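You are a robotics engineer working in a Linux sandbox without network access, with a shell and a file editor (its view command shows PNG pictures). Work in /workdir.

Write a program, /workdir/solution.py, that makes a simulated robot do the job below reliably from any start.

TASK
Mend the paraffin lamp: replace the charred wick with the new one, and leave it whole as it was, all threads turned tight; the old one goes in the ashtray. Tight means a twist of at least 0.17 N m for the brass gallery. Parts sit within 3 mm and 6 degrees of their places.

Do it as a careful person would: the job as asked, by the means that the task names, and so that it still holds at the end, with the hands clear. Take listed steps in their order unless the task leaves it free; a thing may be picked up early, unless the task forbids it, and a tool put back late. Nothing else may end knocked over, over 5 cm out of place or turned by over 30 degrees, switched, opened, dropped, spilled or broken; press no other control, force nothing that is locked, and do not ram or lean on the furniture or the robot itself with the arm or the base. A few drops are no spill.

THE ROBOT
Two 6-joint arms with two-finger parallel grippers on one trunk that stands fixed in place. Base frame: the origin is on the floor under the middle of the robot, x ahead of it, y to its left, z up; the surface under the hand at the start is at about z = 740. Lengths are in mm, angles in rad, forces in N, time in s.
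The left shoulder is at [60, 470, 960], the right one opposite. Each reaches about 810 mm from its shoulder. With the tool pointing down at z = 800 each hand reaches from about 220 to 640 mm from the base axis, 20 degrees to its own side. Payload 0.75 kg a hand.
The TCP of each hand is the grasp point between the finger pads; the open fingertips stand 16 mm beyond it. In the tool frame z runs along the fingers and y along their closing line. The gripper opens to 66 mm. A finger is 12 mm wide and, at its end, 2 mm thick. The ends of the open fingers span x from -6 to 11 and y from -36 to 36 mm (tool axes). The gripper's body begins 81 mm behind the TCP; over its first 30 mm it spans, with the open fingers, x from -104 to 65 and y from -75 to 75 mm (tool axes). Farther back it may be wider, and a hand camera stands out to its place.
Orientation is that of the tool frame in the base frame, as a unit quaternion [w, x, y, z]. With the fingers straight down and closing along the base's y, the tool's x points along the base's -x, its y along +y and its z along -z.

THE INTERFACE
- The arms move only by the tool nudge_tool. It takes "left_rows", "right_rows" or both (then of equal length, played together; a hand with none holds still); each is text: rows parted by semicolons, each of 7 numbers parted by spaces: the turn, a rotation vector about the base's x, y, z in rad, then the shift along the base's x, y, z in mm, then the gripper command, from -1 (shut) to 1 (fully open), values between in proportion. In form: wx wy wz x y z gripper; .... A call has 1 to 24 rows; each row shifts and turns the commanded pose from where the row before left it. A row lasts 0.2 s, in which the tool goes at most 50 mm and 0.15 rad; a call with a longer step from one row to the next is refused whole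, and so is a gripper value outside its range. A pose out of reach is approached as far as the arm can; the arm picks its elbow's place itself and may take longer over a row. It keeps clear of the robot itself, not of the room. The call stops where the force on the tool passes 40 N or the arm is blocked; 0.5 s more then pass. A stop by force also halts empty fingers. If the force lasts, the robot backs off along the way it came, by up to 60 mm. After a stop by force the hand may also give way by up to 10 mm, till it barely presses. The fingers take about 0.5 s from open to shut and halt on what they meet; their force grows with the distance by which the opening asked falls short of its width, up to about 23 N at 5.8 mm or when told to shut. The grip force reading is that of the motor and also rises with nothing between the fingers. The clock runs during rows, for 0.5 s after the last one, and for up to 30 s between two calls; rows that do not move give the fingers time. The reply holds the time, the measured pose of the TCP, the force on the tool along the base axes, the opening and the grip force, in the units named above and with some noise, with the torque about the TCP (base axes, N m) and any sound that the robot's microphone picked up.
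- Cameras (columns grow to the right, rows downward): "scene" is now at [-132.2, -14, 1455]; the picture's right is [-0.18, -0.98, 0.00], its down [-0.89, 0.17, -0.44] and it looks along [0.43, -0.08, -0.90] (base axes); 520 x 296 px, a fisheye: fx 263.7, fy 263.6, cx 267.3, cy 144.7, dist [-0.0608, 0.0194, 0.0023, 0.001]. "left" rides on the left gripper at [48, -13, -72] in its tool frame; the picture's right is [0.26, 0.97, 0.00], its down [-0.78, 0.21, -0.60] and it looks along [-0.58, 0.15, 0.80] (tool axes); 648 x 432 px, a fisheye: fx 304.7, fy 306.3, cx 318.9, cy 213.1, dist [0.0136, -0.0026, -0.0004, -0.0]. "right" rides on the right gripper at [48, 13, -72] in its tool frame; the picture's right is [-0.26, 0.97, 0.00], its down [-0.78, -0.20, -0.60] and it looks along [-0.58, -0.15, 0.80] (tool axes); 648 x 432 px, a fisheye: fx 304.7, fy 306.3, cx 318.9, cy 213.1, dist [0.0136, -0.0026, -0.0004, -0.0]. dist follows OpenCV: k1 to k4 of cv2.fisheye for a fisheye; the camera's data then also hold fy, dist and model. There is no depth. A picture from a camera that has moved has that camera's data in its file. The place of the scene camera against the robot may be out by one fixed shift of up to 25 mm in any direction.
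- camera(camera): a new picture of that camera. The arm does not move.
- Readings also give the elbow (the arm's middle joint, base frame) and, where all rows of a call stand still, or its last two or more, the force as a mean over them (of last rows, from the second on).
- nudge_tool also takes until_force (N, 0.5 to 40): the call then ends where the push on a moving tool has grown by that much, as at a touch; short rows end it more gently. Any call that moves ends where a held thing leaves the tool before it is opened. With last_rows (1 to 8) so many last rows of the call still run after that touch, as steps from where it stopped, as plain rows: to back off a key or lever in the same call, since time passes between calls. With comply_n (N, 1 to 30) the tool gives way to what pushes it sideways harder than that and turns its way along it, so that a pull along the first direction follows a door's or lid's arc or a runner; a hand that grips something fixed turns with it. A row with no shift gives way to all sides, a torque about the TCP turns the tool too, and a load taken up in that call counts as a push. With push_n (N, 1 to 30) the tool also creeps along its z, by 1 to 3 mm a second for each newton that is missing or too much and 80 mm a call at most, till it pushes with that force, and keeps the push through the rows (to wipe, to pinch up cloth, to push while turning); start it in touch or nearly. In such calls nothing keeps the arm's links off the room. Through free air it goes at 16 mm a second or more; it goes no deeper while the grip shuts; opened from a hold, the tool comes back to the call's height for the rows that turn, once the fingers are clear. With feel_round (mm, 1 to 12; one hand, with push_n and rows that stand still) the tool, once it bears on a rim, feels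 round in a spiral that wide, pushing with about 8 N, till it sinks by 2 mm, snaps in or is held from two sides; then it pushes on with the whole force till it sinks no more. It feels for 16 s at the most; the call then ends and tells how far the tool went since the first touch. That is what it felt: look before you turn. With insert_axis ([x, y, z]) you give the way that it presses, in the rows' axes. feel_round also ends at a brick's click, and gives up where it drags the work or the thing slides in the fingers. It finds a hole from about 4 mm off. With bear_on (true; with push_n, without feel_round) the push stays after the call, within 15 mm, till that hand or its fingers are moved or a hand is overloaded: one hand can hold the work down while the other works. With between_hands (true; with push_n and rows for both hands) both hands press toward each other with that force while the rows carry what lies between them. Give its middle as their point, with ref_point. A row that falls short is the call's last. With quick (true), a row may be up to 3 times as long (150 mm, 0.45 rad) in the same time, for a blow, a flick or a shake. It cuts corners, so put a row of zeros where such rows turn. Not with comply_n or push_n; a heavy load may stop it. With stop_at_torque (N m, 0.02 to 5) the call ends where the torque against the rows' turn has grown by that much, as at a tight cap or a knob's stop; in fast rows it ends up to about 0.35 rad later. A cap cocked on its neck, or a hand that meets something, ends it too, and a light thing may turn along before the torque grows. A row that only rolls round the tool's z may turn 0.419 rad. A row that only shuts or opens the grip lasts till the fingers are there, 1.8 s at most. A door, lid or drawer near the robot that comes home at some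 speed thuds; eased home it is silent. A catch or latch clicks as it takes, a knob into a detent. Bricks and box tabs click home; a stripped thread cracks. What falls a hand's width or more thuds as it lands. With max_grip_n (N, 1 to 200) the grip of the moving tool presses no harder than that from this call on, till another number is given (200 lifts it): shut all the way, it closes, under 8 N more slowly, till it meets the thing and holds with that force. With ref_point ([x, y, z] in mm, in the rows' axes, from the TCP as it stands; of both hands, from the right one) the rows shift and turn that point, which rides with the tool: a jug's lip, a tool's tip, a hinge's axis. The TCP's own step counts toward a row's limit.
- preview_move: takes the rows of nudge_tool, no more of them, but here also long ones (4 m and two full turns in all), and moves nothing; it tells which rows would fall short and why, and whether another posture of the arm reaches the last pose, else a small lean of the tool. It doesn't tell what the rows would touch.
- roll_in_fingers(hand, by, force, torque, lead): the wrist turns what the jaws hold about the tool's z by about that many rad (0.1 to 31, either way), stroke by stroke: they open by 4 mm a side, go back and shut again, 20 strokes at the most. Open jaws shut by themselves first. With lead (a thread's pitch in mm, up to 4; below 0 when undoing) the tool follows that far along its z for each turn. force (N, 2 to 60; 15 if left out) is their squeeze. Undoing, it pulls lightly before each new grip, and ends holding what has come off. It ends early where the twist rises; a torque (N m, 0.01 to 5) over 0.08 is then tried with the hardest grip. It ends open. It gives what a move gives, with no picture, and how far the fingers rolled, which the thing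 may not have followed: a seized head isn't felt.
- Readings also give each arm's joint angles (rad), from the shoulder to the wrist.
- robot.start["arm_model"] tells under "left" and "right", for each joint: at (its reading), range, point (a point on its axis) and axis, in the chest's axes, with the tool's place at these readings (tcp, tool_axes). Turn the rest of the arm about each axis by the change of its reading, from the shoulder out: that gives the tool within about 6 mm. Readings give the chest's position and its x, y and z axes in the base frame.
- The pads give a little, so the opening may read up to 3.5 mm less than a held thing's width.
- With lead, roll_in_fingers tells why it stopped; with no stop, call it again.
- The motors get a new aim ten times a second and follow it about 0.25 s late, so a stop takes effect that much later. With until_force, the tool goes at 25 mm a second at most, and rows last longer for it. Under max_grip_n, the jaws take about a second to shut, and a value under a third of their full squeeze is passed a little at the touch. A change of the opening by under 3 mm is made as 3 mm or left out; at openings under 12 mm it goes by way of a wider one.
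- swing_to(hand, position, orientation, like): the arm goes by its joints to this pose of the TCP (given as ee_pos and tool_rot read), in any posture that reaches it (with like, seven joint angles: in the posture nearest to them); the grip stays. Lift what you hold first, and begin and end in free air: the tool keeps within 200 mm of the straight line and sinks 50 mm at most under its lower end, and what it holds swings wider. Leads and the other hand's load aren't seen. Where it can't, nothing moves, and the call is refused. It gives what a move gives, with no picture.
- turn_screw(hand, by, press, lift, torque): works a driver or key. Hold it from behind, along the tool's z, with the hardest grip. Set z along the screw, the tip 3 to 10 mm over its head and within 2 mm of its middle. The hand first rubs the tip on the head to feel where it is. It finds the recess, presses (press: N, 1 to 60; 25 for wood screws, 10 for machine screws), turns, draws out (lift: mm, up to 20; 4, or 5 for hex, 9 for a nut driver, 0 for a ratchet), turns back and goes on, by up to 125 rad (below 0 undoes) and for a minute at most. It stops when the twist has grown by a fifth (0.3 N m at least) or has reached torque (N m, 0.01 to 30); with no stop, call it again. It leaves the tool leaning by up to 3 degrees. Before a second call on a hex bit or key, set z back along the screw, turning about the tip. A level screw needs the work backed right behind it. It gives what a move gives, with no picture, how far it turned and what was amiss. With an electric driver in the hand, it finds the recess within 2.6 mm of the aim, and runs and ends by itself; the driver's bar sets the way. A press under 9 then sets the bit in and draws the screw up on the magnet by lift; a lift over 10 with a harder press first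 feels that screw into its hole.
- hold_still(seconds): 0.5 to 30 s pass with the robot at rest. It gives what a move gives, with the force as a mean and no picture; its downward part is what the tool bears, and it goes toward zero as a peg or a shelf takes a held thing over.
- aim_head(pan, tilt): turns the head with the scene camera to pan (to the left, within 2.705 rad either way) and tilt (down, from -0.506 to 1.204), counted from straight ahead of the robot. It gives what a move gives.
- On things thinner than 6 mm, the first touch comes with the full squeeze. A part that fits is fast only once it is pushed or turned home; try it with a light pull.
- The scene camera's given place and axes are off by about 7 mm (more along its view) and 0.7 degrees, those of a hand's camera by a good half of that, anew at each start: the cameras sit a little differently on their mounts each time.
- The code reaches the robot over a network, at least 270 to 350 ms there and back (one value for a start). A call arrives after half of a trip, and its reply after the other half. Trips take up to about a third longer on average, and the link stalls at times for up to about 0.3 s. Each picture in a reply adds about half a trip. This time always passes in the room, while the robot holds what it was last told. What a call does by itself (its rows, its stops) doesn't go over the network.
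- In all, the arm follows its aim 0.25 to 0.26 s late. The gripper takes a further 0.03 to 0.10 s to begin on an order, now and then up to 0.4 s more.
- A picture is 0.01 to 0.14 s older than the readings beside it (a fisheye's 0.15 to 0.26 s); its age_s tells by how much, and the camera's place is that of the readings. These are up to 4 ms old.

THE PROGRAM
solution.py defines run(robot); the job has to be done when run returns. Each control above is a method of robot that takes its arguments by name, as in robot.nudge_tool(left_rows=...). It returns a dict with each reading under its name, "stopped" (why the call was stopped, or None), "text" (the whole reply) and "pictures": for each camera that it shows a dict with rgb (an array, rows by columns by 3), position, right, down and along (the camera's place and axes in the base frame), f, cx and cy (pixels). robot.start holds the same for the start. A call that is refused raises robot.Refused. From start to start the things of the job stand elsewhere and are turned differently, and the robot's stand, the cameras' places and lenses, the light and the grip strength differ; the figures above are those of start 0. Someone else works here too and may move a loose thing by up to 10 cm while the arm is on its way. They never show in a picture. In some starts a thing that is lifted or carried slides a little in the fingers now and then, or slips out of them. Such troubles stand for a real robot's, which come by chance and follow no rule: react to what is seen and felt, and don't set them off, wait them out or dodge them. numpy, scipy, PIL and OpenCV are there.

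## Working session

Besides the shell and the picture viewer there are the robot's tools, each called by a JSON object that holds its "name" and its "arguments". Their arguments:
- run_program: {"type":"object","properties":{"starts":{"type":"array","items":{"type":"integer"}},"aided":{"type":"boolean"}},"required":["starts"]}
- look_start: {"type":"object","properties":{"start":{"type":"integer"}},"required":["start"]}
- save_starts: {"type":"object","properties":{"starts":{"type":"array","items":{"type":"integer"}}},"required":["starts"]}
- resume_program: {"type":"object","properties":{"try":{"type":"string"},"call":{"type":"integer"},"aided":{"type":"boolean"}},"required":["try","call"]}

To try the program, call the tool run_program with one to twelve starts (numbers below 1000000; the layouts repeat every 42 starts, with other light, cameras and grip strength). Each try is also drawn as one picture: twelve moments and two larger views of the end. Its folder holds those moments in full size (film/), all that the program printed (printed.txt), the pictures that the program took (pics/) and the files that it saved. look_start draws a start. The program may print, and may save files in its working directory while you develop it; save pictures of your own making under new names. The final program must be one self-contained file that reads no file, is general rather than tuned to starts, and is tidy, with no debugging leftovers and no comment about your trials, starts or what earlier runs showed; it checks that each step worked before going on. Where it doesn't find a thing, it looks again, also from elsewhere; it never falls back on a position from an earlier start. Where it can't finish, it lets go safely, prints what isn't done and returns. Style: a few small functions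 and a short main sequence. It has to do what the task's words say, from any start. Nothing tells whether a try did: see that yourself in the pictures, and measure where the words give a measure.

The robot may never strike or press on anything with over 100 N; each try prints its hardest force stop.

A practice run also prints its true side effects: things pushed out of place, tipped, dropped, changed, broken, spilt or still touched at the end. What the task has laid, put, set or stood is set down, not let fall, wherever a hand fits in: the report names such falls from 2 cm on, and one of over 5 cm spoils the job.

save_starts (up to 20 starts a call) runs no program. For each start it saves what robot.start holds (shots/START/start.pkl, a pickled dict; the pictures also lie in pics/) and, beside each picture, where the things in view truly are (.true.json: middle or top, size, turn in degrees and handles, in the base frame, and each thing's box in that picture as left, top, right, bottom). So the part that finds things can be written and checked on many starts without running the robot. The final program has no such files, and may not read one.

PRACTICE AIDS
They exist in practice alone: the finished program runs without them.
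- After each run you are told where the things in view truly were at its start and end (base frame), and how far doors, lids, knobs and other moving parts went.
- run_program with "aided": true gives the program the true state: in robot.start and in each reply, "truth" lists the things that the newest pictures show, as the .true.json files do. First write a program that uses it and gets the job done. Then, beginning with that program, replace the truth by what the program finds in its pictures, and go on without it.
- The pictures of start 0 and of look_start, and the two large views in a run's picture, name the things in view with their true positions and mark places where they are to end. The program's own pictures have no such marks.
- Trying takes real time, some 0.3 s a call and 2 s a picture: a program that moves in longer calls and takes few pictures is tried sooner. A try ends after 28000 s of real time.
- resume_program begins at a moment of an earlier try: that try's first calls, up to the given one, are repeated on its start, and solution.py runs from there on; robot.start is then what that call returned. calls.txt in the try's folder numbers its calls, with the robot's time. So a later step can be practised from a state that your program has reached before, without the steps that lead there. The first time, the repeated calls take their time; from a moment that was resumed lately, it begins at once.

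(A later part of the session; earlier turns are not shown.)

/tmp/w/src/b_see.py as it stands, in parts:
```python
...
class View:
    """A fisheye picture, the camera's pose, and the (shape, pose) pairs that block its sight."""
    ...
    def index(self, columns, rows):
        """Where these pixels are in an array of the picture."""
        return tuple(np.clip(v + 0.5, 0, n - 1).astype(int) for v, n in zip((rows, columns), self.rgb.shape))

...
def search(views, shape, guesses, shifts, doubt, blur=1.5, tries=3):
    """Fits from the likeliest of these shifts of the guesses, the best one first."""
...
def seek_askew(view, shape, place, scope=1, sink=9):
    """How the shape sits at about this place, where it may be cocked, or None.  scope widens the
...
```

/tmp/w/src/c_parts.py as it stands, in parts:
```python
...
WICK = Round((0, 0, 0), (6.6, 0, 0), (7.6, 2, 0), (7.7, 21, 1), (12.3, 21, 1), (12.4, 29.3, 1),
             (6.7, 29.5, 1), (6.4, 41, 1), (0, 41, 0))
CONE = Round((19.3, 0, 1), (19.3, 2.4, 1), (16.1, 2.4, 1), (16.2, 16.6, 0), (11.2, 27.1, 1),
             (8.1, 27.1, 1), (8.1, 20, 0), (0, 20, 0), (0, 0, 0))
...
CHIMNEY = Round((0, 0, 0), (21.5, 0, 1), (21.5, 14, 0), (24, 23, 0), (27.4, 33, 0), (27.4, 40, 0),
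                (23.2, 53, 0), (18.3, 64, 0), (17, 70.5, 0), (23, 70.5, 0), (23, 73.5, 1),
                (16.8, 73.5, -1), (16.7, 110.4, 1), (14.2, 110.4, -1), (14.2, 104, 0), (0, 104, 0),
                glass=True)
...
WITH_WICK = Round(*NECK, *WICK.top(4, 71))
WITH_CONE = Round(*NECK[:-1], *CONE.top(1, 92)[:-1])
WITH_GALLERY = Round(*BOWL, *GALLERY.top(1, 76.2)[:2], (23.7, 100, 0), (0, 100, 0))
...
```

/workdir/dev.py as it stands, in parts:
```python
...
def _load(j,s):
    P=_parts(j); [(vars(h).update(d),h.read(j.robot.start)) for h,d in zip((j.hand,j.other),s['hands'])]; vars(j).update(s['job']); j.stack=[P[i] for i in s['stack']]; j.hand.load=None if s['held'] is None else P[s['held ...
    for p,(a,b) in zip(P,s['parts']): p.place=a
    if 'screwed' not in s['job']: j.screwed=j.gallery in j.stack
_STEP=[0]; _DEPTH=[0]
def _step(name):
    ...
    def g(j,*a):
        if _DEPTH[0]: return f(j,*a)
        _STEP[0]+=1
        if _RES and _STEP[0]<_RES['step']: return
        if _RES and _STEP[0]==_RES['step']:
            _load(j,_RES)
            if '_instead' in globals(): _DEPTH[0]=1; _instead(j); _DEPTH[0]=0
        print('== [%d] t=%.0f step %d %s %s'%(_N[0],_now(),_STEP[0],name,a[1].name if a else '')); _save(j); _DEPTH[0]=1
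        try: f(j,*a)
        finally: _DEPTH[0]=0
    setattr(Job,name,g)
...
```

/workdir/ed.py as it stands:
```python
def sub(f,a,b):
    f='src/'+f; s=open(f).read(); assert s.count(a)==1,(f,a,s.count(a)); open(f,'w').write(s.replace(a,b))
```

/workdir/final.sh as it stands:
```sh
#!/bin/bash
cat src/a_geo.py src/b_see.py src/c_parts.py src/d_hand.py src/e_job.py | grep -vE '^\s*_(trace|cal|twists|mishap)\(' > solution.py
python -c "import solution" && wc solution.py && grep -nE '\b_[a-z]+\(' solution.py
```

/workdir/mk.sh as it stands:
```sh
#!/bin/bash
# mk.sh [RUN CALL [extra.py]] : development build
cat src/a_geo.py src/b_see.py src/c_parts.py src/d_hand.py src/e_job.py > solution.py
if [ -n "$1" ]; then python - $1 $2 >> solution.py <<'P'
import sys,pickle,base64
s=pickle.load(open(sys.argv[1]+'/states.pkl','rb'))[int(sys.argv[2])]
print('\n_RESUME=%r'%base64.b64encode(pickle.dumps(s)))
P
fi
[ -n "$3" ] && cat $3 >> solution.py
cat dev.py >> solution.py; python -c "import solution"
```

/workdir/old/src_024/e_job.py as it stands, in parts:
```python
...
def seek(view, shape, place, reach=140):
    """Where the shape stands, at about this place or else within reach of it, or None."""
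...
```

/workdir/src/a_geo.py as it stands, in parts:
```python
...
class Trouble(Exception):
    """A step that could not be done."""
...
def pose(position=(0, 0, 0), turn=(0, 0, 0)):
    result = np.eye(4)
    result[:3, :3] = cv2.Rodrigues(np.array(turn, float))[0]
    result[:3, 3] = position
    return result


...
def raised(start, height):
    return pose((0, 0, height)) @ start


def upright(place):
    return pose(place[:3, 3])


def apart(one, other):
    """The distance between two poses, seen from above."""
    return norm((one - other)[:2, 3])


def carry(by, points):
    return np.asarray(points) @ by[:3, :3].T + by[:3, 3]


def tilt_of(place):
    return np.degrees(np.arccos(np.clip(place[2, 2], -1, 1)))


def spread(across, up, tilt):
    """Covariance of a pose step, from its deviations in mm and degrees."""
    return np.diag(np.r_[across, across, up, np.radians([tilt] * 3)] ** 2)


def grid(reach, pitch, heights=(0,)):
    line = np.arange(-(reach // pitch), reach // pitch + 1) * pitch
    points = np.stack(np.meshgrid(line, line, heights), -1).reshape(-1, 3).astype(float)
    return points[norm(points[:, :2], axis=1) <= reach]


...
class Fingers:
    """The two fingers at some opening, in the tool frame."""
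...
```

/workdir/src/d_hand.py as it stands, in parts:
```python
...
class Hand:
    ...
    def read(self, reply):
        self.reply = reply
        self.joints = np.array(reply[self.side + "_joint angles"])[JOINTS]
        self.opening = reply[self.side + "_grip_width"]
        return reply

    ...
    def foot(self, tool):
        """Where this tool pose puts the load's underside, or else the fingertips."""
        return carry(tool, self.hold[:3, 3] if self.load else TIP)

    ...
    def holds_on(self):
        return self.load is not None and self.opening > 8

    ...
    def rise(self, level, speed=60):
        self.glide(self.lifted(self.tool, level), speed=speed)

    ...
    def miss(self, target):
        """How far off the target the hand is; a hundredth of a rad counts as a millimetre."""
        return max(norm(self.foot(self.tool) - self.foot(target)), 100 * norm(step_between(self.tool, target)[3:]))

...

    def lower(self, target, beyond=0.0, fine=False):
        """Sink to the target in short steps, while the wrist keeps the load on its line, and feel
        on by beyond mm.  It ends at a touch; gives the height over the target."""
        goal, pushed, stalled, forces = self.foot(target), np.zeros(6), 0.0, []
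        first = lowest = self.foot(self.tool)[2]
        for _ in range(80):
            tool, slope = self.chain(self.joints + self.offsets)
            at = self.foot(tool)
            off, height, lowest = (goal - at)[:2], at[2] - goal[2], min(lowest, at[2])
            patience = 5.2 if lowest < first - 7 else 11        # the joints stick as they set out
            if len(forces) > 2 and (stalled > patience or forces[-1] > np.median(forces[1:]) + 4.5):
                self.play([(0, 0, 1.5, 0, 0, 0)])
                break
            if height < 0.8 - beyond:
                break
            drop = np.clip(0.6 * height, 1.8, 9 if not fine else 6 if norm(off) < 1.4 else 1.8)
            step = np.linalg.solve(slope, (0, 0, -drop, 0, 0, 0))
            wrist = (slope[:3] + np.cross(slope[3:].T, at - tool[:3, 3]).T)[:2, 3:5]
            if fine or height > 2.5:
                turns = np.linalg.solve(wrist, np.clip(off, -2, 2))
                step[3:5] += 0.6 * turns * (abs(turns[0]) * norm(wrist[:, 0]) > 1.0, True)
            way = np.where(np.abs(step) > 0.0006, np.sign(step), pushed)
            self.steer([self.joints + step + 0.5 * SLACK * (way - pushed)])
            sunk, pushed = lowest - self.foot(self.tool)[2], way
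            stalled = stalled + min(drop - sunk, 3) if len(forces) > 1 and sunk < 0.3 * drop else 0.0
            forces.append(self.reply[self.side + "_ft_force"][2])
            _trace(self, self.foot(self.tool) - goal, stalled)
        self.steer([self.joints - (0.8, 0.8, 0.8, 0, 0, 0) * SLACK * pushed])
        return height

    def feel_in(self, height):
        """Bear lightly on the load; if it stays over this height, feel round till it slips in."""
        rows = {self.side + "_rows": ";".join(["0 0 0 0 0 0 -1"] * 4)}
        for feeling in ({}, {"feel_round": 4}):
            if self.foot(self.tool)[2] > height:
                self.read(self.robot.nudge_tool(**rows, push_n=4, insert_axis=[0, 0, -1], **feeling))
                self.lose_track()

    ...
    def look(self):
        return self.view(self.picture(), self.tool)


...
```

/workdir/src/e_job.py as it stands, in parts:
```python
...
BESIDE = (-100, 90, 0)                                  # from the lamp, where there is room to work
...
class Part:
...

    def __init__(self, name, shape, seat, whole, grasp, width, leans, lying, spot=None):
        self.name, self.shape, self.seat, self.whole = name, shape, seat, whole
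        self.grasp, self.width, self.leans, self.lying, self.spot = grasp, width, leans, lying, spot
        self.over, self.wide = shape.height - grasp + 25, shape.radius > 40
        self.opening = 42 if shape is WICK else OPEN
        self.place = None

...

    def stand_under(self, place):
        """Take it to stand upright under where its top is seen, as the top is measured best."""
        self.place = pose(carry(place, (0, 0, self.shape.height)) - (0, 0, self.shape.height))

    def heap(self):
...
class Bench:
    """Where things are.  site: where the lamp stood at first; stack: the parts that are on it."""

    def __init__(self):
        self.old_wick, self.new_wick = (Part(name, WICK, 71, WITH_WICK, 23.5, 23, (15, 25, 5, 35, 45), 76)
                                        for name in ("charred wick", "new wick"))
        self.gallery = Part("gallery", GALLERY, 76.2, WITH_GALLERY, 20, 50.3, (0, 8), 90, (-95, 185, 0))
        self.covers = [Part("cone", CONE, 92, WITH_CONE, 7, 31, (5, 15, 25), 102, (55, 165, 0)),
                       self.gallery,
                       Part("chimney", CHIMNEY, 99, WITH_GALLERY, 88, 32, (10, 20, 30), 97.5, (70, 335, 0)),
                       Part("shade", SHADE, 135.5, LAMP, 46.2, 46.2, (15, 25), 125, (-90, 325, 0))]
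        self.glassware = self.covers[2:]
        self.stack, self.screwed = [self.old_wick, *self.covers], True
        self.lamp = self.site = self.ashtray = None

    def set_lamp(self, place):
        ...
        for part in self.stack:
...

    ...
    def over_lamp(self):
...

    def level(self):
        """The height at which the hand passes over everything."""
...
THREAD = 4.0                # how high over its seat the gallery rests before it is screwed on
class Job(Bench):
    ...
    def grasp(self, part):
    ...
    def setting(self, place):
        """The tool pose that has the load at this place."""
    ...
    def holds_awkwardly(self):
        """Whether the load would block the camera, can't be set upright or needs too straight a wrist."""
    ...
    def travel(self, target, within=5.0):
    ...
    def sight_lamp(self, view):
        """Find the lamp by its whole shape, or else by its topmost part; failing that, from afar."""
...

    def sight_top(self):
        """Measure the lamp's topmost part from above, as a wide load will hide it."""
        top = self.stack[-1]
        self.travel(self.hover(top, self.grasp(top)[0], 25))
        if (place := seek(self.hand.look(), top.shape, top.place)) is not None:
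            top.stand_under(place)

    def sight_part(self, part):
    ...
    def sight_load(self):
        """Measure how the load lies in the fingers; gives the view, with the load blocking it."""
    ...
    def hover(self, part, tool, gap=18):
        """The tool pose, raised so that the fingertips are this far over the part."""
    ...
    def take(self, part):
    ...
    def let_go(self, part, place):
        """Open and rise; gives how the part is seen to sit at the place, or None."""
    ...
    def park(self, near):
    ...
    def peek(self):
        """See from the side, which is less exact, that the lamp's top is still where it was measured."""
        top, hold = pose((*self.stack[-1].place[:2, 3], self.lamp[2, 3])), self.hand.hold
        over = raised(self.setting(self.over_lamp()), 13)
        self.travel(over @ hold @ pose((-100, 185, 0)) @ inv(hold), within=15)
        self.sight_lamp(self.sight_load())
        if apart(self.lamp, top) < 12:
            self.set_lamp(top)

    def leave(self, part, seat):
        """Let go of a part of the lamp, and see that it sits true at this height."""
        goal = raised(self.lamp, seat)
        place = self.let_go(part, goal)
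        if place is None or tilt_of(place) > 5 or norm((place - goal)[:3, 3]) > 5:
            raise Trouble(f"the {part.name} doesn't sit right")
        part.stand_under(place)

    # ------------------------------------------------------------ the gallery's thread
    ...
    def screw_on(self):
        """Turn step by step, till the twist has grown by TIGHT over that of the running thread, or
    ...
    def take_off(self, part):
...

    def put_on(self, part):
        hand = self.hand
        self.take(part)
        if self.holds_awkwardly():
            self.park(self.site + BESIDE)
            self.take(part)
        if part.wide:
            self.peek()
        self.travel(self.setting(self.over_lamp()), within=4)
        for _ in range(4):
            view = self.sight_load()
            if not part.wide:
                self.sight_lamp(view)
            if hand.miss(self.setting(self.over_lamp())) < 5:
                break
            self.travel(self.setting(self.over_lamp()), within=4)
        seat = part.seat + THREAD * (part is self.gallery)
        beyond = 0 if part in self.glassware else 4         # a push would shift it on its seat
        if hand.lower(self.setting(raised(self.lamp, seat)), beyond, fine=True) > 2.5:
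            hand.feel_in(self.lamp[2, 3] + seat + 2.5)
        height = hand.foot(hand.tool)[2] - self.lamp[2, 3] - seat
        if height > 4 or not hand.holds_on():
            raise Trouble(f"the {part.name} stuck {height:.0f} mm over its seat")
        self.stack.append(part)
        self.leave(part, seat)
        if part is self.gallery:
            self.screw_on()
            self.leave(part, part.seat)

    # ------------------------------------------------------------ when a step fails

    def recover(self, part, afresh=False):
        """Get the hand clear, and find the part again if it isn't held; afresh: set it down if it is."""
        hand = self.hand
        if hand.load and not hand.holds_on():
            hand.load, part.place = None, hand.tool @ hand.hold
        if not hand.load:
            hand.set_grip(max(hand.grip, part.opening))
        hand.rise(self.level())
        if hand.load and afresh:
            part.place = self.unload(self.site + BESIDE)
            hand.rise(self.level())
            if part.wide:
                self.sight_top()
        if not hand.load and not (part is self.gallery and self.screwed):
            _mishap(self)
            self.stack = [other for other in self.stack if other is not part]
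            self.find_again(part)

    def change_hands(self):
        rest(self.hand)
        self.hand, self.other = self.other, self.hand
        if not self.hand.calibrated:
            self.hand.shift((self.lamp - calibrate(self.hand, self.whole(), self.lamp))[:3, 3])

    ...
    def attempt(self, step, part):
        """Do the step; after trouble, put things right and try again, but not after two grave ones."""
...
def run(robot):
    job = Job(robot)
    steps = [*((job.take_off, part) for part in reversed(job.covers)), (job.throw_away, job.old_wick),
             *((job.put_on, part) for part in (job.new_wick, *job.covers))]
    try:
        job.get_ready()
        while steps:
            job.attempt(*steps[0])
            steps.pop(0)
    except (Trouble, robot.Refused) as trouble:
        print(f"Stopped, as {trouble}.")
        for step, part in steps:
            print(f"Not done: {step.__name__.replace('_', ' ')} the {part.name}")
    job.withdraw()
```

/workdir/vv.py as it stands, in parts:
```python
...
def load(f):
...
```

```bash
cd /workdir && cat t43.py; cat > t66.py <<'E'
import sys,glob,pickle,re,json
exec(''.join(open('src/'+f).read() for f in ('a_geo.py','b_see.py','c_parts.py','d_hand.py','e_job.py')))
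from PIL import Image
np.set_printoptions(precision=1,suppress=True,linewidth=200)
def views(run):
    V=pickle.load(open(run+'/views.pkl','rb')); J={}
    for f in glob.glob(run+'/pics/*_left.json'):
        d=json.load(open(f)); J[f]=d
    def mk(v):
        f=min(J,key=lambda f:norm(np.array(J[f]['position'])-v['pic']['position'])+100*norm(np.array(J[f]['along'])-v['pic']['along']))
        w=View({**v['pic'],'rgb':np.array(Image.open(f[:-4]+'png').convert('RGB'))},v['camera'],[(Fingers(g) if n=='Fingers' else globals()[n],p) for n,g,p in v['screens']]); w.file=f; return w
    return V,mk
def truths(run):
    T={}; out=[]
    for l in open(run+'/trace.txt'):
        m=re.search(r'\[(\d+)\] truth (.*?) \[(.*?)\] yaw (\S+) tilt (\S+)',l)
        if m: out.append((int(m[1]),m[2],np.r_[eval(m[3]),float(m[5])]))
    return lambda n,name:[t for k,nm,t in out if k<=n and nm==name][-1]
if __name__=='__main__':
  for run in sorted(sum((glob.glob(a) for a in sys.argv[1:]),[])):
    V,mk=views(run); tr=truths(run)
    ch=[v for v in V if v['shape']=='CHIMNEY' and v['place'][2,3]>840 and v['screens'] and v['screens'][0][1]>60][-1]
    la=[v for v in V if v['shape']=='WITH_GALLERY' and v['n']<ch['n']][-1]
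    sh=[v for v in V if v['shape']=='SHADE'][-1]
    w=mk(ch); G=search([w],WITH_GALLERY,[upright(la['place'])],grid(8,1.2,np.arange(-4,5,2)),spread(3,2,1),2)[0]
    ctop=carry(ch['place'],(0,0,110.4)); gtop=carry(G.place,(0,0,112))
    c0=(tr(ch['n'],'glass chimney')-tr(ch['n'],'brass gallery'))[:2]
    end=(tr(9999,'opal shade')-tr(9999,'brass gallery'))[:2]
    stop=carry(sh['place'],(0,0,30))
    print(run[5:].ljust(13),'chim true',c0,'vs same pic',(ctop-gtop)[:2],'sup %.2f'%G.support,'vs earlier',(ctop-carry(la['place'],(0,0,112)))[:2],'| shade true',end,'vs gal',(stop-gtop)[:2],'vs earlier',(stop-carry(la['place'],(0,0,112)))[:2],'tilt %.1f'%tilt_of(sh['place']))
E
timeout 550 python t66.py 'runs/040_*'
```

```text
from t30 import *
import json,cv2
from vv import load
def viewof(j,f,opening=None):
    """view of a clean run's picture, with the calibration of job j"""
    h=j.hand; p=load(f); cam=frame(p['position'],[p[k] for k in ('right','down','along')])
    T=cam@inv(j.given); off=h.offsets; h.offsets=np.zeros(6)
    best=None
    for q0 in [h.joints]+[r for r in j.seeds]:
        try: q=h.solve(T,q0)
        except Trouble: continue
        if best is None or norm(q[3:]*(1,0,1))<norm(best[3:]*(1,0,1)): best=q
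        break
    h.offsets=off; h.joints=best
    if opening: h.opening=opening
    w=h.view(p,h.tool); w.f=f; return w
def prep(run,n):
    j=job(run,n); L=pickle.load(open(run+'/log.pkl','rb'))
    i=[i for i,(a,k,r) in enumerate(L) if a=='camera' and 'left' in r['pictures']][5]; p=L[i][2]['pictures']['left']; r=L[i-1][2]
    j.given=inv(j.hand.chain(np.array(r['left_joint angles'])[JOINTS])[0])@frame(p['position'],[p[k] for k in ('right','down','along')])
    j.seeds=[np.array(r['left_joint angles'])[JOINTS]]; return j
def show(w,shape,place,s=4,pad=30,tag=''):
    im=cv2.resize(w.rgb.astype(np.uint8),None,fx=s,fy=s,interpolation=cv2.INTER_CUBIC)
    P,_=w.outline(shape,place,3.); v=w.shows(P); U=w.project(P)
    for u,k in zip(U,v): cv2.circle(im,tuple(np.clip(np.round((u+.5)*s-.5),-999,9999).astype(int)),1,(0,0,255) if k else (255,0,255),-1)
    a=np.clip(U.min(0)-pad,0,w.size-30).astype(int)*s; b=np.clip(U.max(0)+pad,30,w.size).astype(int)*s; im=np.ascontiguousarray(im[a[1]:b[1],a[0]:b[0]][::-1,::-1])
    cv2.putText(im,tag,(2,14),0,.5,(0,0,0),3); cv2.putText(im,tag,(2,14),0,.5,(255,255,255),1); return im
from mont import mont
if __name__=='__main__':
    S=pickle.load(open('runs/032_start105/states.pkl','rb')); print(sorted(S))
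    j=prep('runs/032_start105',323); p=j.new_wick; ims=[]
    for n,op in ((201,42),(203,66),(205,66),(208,42)):
        w=viewof(j,'runs/031_start105/pics/%03d_left.json'%n,op)
        pts=j.vacant(np.array([440,-90,749.])+grid(120,2),p)
        B=np.linspace(0,2*np.pi,24,endpoint=False); G=[WICK.laid(pts.mean(0),76,b) for b in B]
        F=search([w],WICK,G,pts-pts.mean(0),spread(3,2,4),2,30); f=F[0]
        g=[x for x in F if x.place[:3,2]@f.place[:3,2]<0][:1]
        for x in [f]+g:
            print(n,x.place[:3,3],x.place[:3,2],'%.2f'%x.support,x.count); ims.append(show(w,WICK,x.place,5,20,'%d %.2f'%(n,x.support)))
    mont(ims,4,'v/a.png')
040_start114  chim true [ 1. -1.] vs same pic [ 0.6 -0.7] sup 0.58 vs earlier [ 0.5 -0.5] | shade true [ 1. -1.] vs gal [ 1.6 -1.3] vs earlier [ 1.6 -1.1] tilt 0.0
040_start117  chim true [0. 1.] vs same pic [0.8 0.3] sup 0.55 vs earlier [0.8 0. ] | shade true [0. 1.] vs gal [0.9 0.6] vs earlier [1.  0.3] tilt 0.2
040_start119  chim true [-1.  1.] vs same pic [0.9 0.2] sup 0.44 vs earlier [-0.1  0. ] | shade true [-2.  1.] vs gal [0.6 1.2] vs earlier [-0.4  1. ] tilt 0.1
040_start120  chim true [ 1. -1.] vs same pic [ 0.5 -1. ] sup 0.48 vs earlier [ 1.  -0.7] | shade true [ 1. -3.] vs gal [ 0.6 -2.3] vs earlier [ 1.2 -2.1] tilt 0.2
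040_start123  chim true [-1.  0.] vs same pic [-0.5  0.5] sup 0.47 vs earlier [-0.5  1.3] | shade true [-2. -1.] vs gal [-1.1 -0.8] vs earlier [-1.  0.] tilt 0.2
040_start124  chim true [ 1. -1.] vs same pic [ 0.3 -0.8] sup 0.56 vs earlier [ 1.4 -0.8] | shade true [ 0. -1.] vs gal [ 0.3 -1.4] vs earlier [ 1.4 -1.4] tilt 0.2
040_start16   chim true [ 0. -1.] vs same pic [ 1.  -0.8] sup 0.40 vs earlier [-0.2 -0.5] | shade true [ 0. -2.] vs gal [ 0.6 -1.8] vs earlier [-0.7 -1.6] tilt 0.2
040_start33   chim true [0. 0.] vs same pic [ 0.7 -0.8] sup 0.50 vs earlier [0.5 0.3] | shade true [0. 1.] vs gal [0.3 0.3] vs earlier [0.2 1.3] tilt 0.3
040_start35   chim true [1. 1.] vs same pic [0.6 0.2] sup 0.52 vs earlier [ 0.5 -0. ] | shade true [0. 1.] vs gal [-0.   0.7] vs earlier [-0.1  0.5] tilt 0.1
040_start39   chim true [ 0. -1.] vs same pic [ 0.2 -1.5] sup 0.51 vs earlier [ 0. -1.] | shade true [-2. -2.] vs gal [-0.9 -1.7] vs earlier [-1.1 -1.3] tilt 0.2
040_start4    chim true [-1.  0.] vs same pic [-0.4 -0.3] sup 0.53 vs earlier [-0.2  0.6] | shade true [-2.  0.] vs gal [-1.3 -0.6] vs earlier [-1.   0.4] tilt 0.2
040_start81   chim true [ 0. -2.] vs same pic [-0.1 -1.5] sup 0.55 vs earlier [ 0.5 -1.4] | shade true [-1. -3.] vs gal [-0.4 -3.1] vs earlier [ 0.3 -3.1] tilt 0.0
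```

```bash
cd /workdir && cat > t67.py <<'E'
import re,glob,sys,numpy as np
np.set_printoptions(precision=1,suppress=True,linewidth=220)
for f in sorted(sum((glob.glob(a+'/trace.txt') for a in sys.argv[2:]),[])):
    on=False; rows=[]; last=None
    for l in open(f):
        if '==' in l: on=('step %s '%sys.argv[1]) in l
        if not on: continue
        m=re.search(r'\] lower \[(.*?)\] (\S+) \[(.*?)\]',l)
        if m: rows.append(np.array(m[1].split(),float))
        if 'lower ->' in l: last=rows; rows=[]
    print(f[5:-10].ljust(14),' '.join('(%.1f %.1f %.0f)'%tuple(r) for r in last[-11:]))
E
python t67.py 10 'runs/040_*'; echo; python t67.py 11 'runs/040_*' 'runs/041_*'
```

```text
040_start114   (-1.1 -1.8 32) (-0.7 -0.0 31) (0.1 -0.6 27) (0.1 -0.6 20) (0.0 -0.6 15) (-0.3 -0.4 10) (-0.6 -0.2 3) (-0.1 -0.5 1) (-0.2 -0.5 -1) (0.3 -0.8 -1) (1.1 -0.1 -1)
040_start117   (-1.4 -0.7 24) (-1.6 -0.5 22) (-0.1 0.1 22) (1.5 -0.6 18) (-0.0 0.8 14) (-0.3 0.3 8) (-0.4 0.3 4) (-0.5 0.4 1) (0.3 0.5 -2) (0.0 0.8 -0) (0.9 -0.0 -1)
040_start119   (0.7 0.4 30) (0.8 0.3 24) (-0.2 1.2 16) (0.7 0.4 14) (0.7 0.4 7) (0.2 0.8 2) (0.6 0.5 2) (0.7 0.3 0) (1.4 -0.3 1) (1.2 -0.2 1) (0.8 0.2 -0)
040_start120   (-2.1 -0.9 32) (-1.2 0.2 32) (-0.5 -0.3 26) (-0.3 -0.5 21) (-0.8 -0.1 14) (-0.6 0.5 8) (0.2 -0.2 5) (-0.7 0.6 1) (-0.3 0.2 1) (0.2 -0.2 -0) (1.1 -0.9 0)
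040_start123   (3.0 -0.1 28) (1.2 1.1 28) (1.6 0.7 27) (-0.2 0.3 24) (-2.4 -0.3 15) (-2.3 -0.4 15) (1.1 1.4 15) (0.5 0.8 14)
040_start124   (1.6 -1.2 27) (0.7 -0.6 26) (0.3 -0.3 22) (-0.4 0.2 15) (0.5 -0.5 10) (0.5 -0.5 4) (-0.5 0.2 2) (-0.6 0.3 -0) (0.8 -0.1 -2) (2.1 -1.0 -2)
040_start16    (-1.1 -0.4 16) (-1.6 0.3 8) (-0.1 -0.4 8) (-0.6 0.1 1) (-0.6 0.1 1) (-0.2 -0.3 0) (0.7 -1.2 0) (0.2 -0.7 -1) (0.5 -0.9 -0) (0.2 -0.7 -1) (-0.1 -0.4 -1)
040_start33    (0.8 0.5 26) (-0.2 0.6 17) (-0.9 1.3 8) (-0.5 0.9 8) (-0.2 0.6 2) (0.8 -0.3 2) (0.8 -0.3 2) (1.2 0.2 -1) (1.1 0.2 -0) (-0.8 0.4 -1) (0.1 -0.5 -0)
040_start35    (-1.4 -1.2 32) (0.0 0.4 28) (0.2 0.2 22) (0.6 -0.2 17) (-0.3 0.7 9) (-0.2 0.6 5) (-0.7 1.1 1) (-0.3 0.6 1) (0.8 -0.3 2) (1.4 -0.9 1)
040_start39    (0.1 -1.0 28) (-0.1 -0.8 23) (0.6 -1.4 18) (0.1 -0.9 18) (-1.7 0.6 10) (-1.1 0.0 9) (0.2 -1.0 4) (-1.4 0.3 0) (-0.8 -0.2 -2) (1.3 -1.9 -2)
040_start4     (-1.0 0.6 28) (0.9 0.4 21) (0.7 0.6 14) (0.5 0.8 8) (-0.3 1.6 2) (0.3 1.0 1) (0.6 0.7 -1) (1.5 -0.2 -1) (1.3 0.0 -1) (1.3 -0.0 -1)
040_start81    (2.1 -0.6 27) (1.2 0.1 23) (0.5 0.8 22) (0.3 0.9 17) (1.5 -0.1 10) (0.8 1.9 6) (0.4 2.2 4) (-0.4 -0.2 2) (-0.3 -0.2 0) (-0.1 -0.4 0) (0.3 -0.8 0)

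040_start114   (-0.4 -0.3 34) (0.2 0.5 28) (0.7 0.1 23) (-0.1 0.6 16) (-0.0 0.6 10) (-0.1 0.6 3) (0.2 0.4 2) (0.3 0.4 1) (0.1 0.5 -2) (1.3 -0.4 -1) (1.2 -0.4 -1)
040_start117   (0.6 0.4 25) (1.3 -0.2 21) (0.3 0.7 14) (0.7 0.3 11) (0.8 0.3 6) (0.4 0.6 2) (0.9 0.2 2) (0.5 0.6 -1) (0.5 0.5 -2) (1.0 -0.6 -2) (1.4 -0.9 -2)
040_start119   (0.2 0.7 33) (-0.0 0.9 23) (0.3 0.6 21) (-0.1 1.0 15) (0.1 0.7 11) (0.5 0.4 7) (0.6 0.3 4) (0.9 -0.1 2) (0.5 0.3 0) (1.0 -0.2 1) (1.9 -1.0 0)
040_start120   (0.2 -0.5 40) (-0.0 -0.4 35) (-0.2 -0.2 29) (-1.0 0.5 24) (0.0 -0.1 19) (0.0 -0.1 13) (0.2 0.3 8) (-0.1 0.6 2) (0.0 0.4 1) (0.3 0.2 0) (0.9 -0.3 0)
040_start123   (-0.4 0.6 42) (-0.8 0.9 36) (-0.1 0.2 33) (0.0 0.1 28) (0.3 -0.1 22) (-0.5 0.5 15) (0.5 -0.4 10) (-0.1 0.1 3) (-0.5 0.5 0) (1.2 -1.0 -1) (1.5 -1.3 -0)
040_start124   (0.5 -0.1 36) (0.6 -0.2 30) (-0.5 0.6 24) (-0.4 0.5 18) (0.1 -0.2 10) (-0.6 0.3 4) (-0.2 0.0 2) (0.8 0.1 1) (1.0 -0.0 -0) (1.0 -0.1 -2) (1.6 -0.5 -2)
040_start16    (-0.7 0.7 30) (0.0 0.0 28) (-0.5 -0.2 18) (-0.0 0.0 13) (0.3 -0.3 9) (0.7 -0.7 7) (-0.6 0.5 0) (-0.1 0.0 0) (-0.2 0.1 -0) (0.1 -0.2 -1) (0.1 -0.9 -2)
040_start33    (-0.2 1.4 23) (0.8 0.4 16) (0.8 0.4 10) (0.1 1.0 4) (-0.5 1.6 1) (1.4 1.0 -0) (1.0 -0.1 -2) (1.5 -0.6 -2) (1.5 -2.1 -2) (2.3 -1.2 -2) (2.3 -1.3 -2)
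040_start35    (-0.4 0.8 30) (-0.7 1.2 18) (0.5 -0.0 17) (-0.9 1.0 9) (-0.5 0.6 5) (-0.0 0.2 4) (0.2 0.0 2) (0.3 -0.1 1) (0.8 -0.6 1) (1.1 -0.8 1) (1.8 -1.4 1)
040_start39    (-1.2 0.3 29) (0.1 -0.8 27) (-0.1 -0.1 20) (-0.4 0.2 14) (-0.1 -0.0 9) (0.1 -0.3 4) (0.3 -0.4 2) (0.2 -0.4 -1) (0.5 -0.6 -2) (0.5 -0.7 -2) (1.0 -1.1 -2)
040_start4     (-0.1 0.1 22) (-0.8 0.5 17) (0.0 -0.3 13) (-0.4 0.0 8) (0.3 0.1 6) (-0.5 0.9 1) (-0.1 0.5 2) (-0.5 0.1 -0) (-0.3 -0.1 -2) (1.4 -1.0 -2) (2.0 -2.2 -2)
040_start81    (-0.5 -0.1 31) (-0.2 0.2 23) (-0.4 0.4 18) (0.1 -0.1 12) (-0.2 0.1 6) (0.5 -0.6 3) (0.2 -0.3 1) (0.3 -0.4 -1) (0.3 -0.4 -1) (0.9 -0.9 -1) (1.2 -1.2 -1)
041_start123   (-0.4 -0.0 48) (0.4 -0.6 44) (-1.2 0.7 36) (-0.5 0.2 32) (-0.1 -0.1 28) (-0.4 0.2 24) (0.3 -0.3 20) (-1.0 0.7 14) (0.3 -0.2 9) (0.1 -0.1 4) (-0.4 0.4 0)
```

```bash
cd /workdir && cp -r src old/src_042 && cat ed.py && python - <<'E'
from ed import sub
sub('d_hand.py','''    def lower(self, target, beyond=0.0, fine=False):
        """Sink to the target in short steps, while the wrist keeps the load on its line, and feel
        on by beyond mm.  It ends at a touch; gives the height over the target."""''',
'''    def lower(self, target, beyond=0.0, fine=False, aside=0):
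        """Sink to the target in short steps, while the wrist keeps the load on its line, and feel
        on by beyond mm.  But for the last 28 mm, the line lies this far aside.  It ends at a touch;
        gives the height over the target."""''')
sub('d_hand.py','''            off, height, lowest = (goal - at)[:2], at[2] - goal[2], min(lowest, at[2])
''','''            height, lowest = at[2] - goal[2], min(lowest, at[2])
            off = (goal - at)[:2] + aside * (height > 28)
''')
sub('e_job.py','''grasp, width, leans, lying, spot=None):''','''grasp, width, leans, lying, spot=BESIDE):''')
sub('e_job.py','''    def stand_under(self, place):
        """Take it to stand upright under where its top is seen, as the top is measured best."""
        self.place = pose(carry(place, (0, 0, self.shape.height)) - (0, 0, self.shape.height))
''','''    def sits_true(self, seen):
        """Whether it is seen upright at its place.  If so, it is taken to stand right under where
        its top is seen, as the top is measured best."""
        if seen is None or tilt_of(seen) > 5 or norm((seen - self.place)[:3, 3]) > 5:
            return False
        self.place = pose(carry(seen, (0, 0, self.shape.height)) - (0, 0, self.shape.height))
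        return True
''')
sub('e_job.py','''    """Where things are.  site: where the lamp stood at first; stack: the parts that are on it."""
''','''    """Where things are.  site: where the lamp stood at first; stack: the parts that are on it;
    upset: whether a part has been tried on it that is not known to sit right."""
''')
sub('e_job.py','''        self.stack, self.screwed = [self.old_wick, *self.covers], True
''','''        self.stack, self.screwed, self.upset = [self.old_wick, *self.covers], True, False
''')
sub('e_job.py','''    def sight_top(self):
        """Measure the lamp's topmost part from above, as a wide load will hide it."""
        top = self.stack[-1]
        self.travel(self.hover(top, self.grasp(top)[0], 25))
        if (place := seek(self.hand.look(), top.shape, top.place)) is not None:
            top.stand_under(place)
''','''    def top_sits_true(self):
        """Measure the lamp anew from above; tells whether its topmost part is still in its place."""
        top = self.stack[-1]
        self.travel(self.hover(top, self.grasp(top)[0], 25))
        self.sight_lamp(view := self.hand.look())
        return top.sits_true(seek_askew(view, top.shape, top.place))
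''')
sub('e_job.py','''        """See from the side, which is less exact, that the lamp's top is still where it was measured."""
        top, hold = pose((*self.stack[-1].place[:2, 3], self.lamp[2, 3])), self.hand.hold
''','''        """See from the side, which is less exact, that the lamp is still where it was measured."""
        lamp, top, hold = self.lamp, self.stack[-1].place, self.hand.hold
''')
sub('e_job.py','''        if apart(self.lamp, top) < 12:
            self.set_lamp(top)
''','''        if apart(self.lamp, lamp) < 12:
            self.set_lamp(lamp)
            self.stack[-1].place = top
''')
sub('e_job.py','''        goal = raised(self.lamp, seat)
        place = self.let_go(part, goal)
        if place is None or tilt_of(place) > 5 or norm((place - goal)[:3, 3]) > 5:
            raise Trouble(f"the {part.name} doesn't sit right")
        part.stand_under(place)
''','''        if not part.sits_true(self.let_go(part, raised(self.lamp, seat))):
            raise Trouble(f"the {part.name} doesn't sit right")
        if part.wide and apart(part.place, self.lamp) > 2:      # its play adds to that of the chimney
            raise Trouble(f"the {part.name} sits off the lamp's axis")
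''')
old=open('src/e_job.py').read()
a=old.index("    def put_on(self, part):"); b=old.index("    # ------------------------------------------------------------ when a step fails")
sub('e_job.py',old[a:b],'''    def line_up(self, part):
        """Bring the part over the lamp, and measure both; a wide one hides the lamp from there."""
        if part.wide:
            self.peek()
        self.travel(self.setting(self.over_lamp()), within=4)
        for _ in range(4):
            view = self.sight_load()
            if not part.wide:
                self.sight_lamp(view)
            if self.hand.miss(self.setting(self.over_lamp())) < 5:
                break
            self.travel(self.setting(self.over_lamp()), within=4)

    def seat(self, part):
        hand, seat = self.hand, part.seat + THREAD * (part is self.gallery)
        beyond = 0 if part in self.glassware else 4         # a push would shift it on its seat
        aside = (self.stack[-1].place - self.lamp)[:2, 3] if part.wide else 0
        if hand.lower(self.setting(raised(self.lamp, seat)), beyond, fine=True, aside=aside) > 2.5:
            hand.feel_in(self.lamp[2, 3] + seat + 2.5)
        height = hand.foot(hand.tool)[2] - self.lamp[2, 3] - seat
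        if height > 4 or not hand.holds_on():
            raise Trouble(f"the {part.name} stuck {height:.0f} mm over its seat")
        self.stack.append(part)
        self.leave(part, seat)

    def put_on(self, part):
        """Gives the steps to be done instead, if the part under this one has left its place."""
        if self.upset and (lost := self.lost_under(part)):
            return [(self.put_on, lost), (self.put_on, part)]
        self.take(part)
        if self.holds_awkwardly():
            self.park(self.site + BESIDE)
            self.take(part)
        self.line_up(part)
        self.upset = True
        self.seat(part)
        if part is self.gallery:
            self.screw_on()
            self.leave(part, part.seat)
        self.upset = False

''')
sub('e_job.py','''            hand.rise(self.level())
            if part.wide:
                self.sight_top()
''','''            hand.rise(self.level())
''')
sub('e_job.py','''    def change_hands(self):''','''    def lost_under(self, part):
        """Set aside a part that didn't go on; gives the one under it if that no longer sits true.
        As that one may have come along inside it, the part is then moved once more."""
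        self.take_off(part)
        lost = None
        if self.stack and not self.top_sits_true():
            print(f"the {self.stack[-1].name} has left its place")
            near = part.place[:3, 3]
            self.take(part)
            self.park(near + (0, 120 * np.sign(self.site[1] + 255 - near[1]), 0))
            lost = self.stack.pop()
        self.upset = False
        return lost

    def change_hands(self):''')
sub('e_job.py','''        while steps:
            job.attempt(*steps[0])
            steps.pop(0)
    except (Trouble, robot.Refused) as trouble:
        print(f"Stopped, as {trouble}.")
        for step, part in steps:
            print(f"Not done: {step.__name__.replace('_', ' ')} the {part.name}")
''','''        for _ in range(2 * len(steps)):
            if steps:
                steps[:1] = job.attempt(*steps[0]) or []
    except (Trouble, robot.Refused) as trouble:
        print(f"Stopped, as {trouble}.")
    for step, part in steps:
        print(f"Not done: {step.__name__.replace('_', ' ')} the {part.name}")
''')
E
```

```text
def sub(f,a,b):
    f='src/'+f; s=open(f).read(); assert s.count(a)==1,(f,a,s.count(a)); open(f,'w').write(s.replace(a,b))
```

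```bash
cd /workdir && python - <<'E'
from ed import sub
sub('e_job.py','''            near = part.place[:3, 3]
            self.take(part)
            self.park(near + (0, 120 * np.sign(self.site[1] + 255 - near[1]), 0))
''','''            away = max(self.site + (part.spot, BESIDE), key=lambda spot: norm(spot - part.place[:3, 3]))
            self.take(part)
            self.park(away)
''')
E
grep -n "_after\|_step\|def g" dev.py; python - <<'E'
s=open('/workdir/dev.py').read()
s=s.replace("        try: f(j,*a)\n        finally: _DEPTH[0]=0","        try: return f(j,*a)\n        finally: _DEPTH[0]=0")
s=s.replace("    if 'screwed' not in s['job']","    j.upset=s['job'].get('upset',False)\n    if 'screwed' not in s['job']")
open('/workdir/dev.py','w').write(s)
E
./mk.sh && echo built; cat > t68.py <<'E'
# would a missing top part be noticed?  views after leaving a part, tested for that part and for the next one
from t66 import *
import collections
res=collections.defaultdict(list)
for run in sorted(sum((glob.glob(a) for a in sys.argv[1:]),[])):
    V,mk=views(run); S=pickle.load(open(run+'/states.pkl','rb'))
    steps={}
    for n,s in S.items(): steps.setdefault(s['step'],n)
    def last(shape,step):
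        c=[v for v in V if v['shape']==shape and steps[step]<v['n']<=steps.get(step+1,9999)]; return c[-1]
    lampat=lambda step:S[steps[step+1]]['job']['lamp'] if step+1 in steps else None
    for tag,(shape,step),test,seat,whole in (('cone absent',('WICK',7),CONE,92,WITH_CONE),('cone there',('CONE',8),CONE,92,WITH_CONE),
            ('chimney absent',('GALLERY',9),CHIMNEY,99,WITH_GALLERY),('chimney there',('CHIMNEY',10),CHIMNEY,99,WITH_GALLERY),('wick there',('WICK',7),WICK,71,WITH_WICK)):
        w=mk(last(shape,step)); lamp=lampat(step); goal=raised(lamp,seat)
        l=seek(w,whole,lamp); p=seek_askew(w,test,goal if l is None else raised(upright(l),seat))
        ok=p is not None and tilt_of(p)<=5 and norm((p-goal)[:3,3])<=5
        res[tag].append('%s%s'%('L' if l is not None else '-', 'Y' if ok else 'n' if p is None else 'x'))
for k,v in res.items(): print(k.ljust(16),' '.join(v))
E
timeout 550 python t68.py 'runs/040_*'
```

```text
72:def _step(name):
74:    def g(j,*a):
85:for _n in ('get_ready','attempt'): _step(_n)
86:def _after(cls,name,save=False):
88:    def g(s,*a,**k):
94:for _n in ('lower','feel_in'): _after(Hand,_n)
95:for _n in ('shut_on','travel','sight_load','comes_off'): _after(Job,_n)
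96:for _n in ('screw_on','put_on','park','throw_away','recover','straddle'): _after(Job,_n,True)
built
cone absent      Ln Ln Ln Ln Ln Ln Ln Ln Ln Ln Lx Ln
cone there       LY LY LY LY LY LY LY LY LY LY LY LY
chimney absent   Ln Ln Ln Ln Ln Ln Ln Ln Ln Ln Ln Ln
chimney there    LY LY LY LY LY LY LY LY LY LY LY LY
wick there       LY LY LY LY LY LY LY LY LY LY LY LY
```

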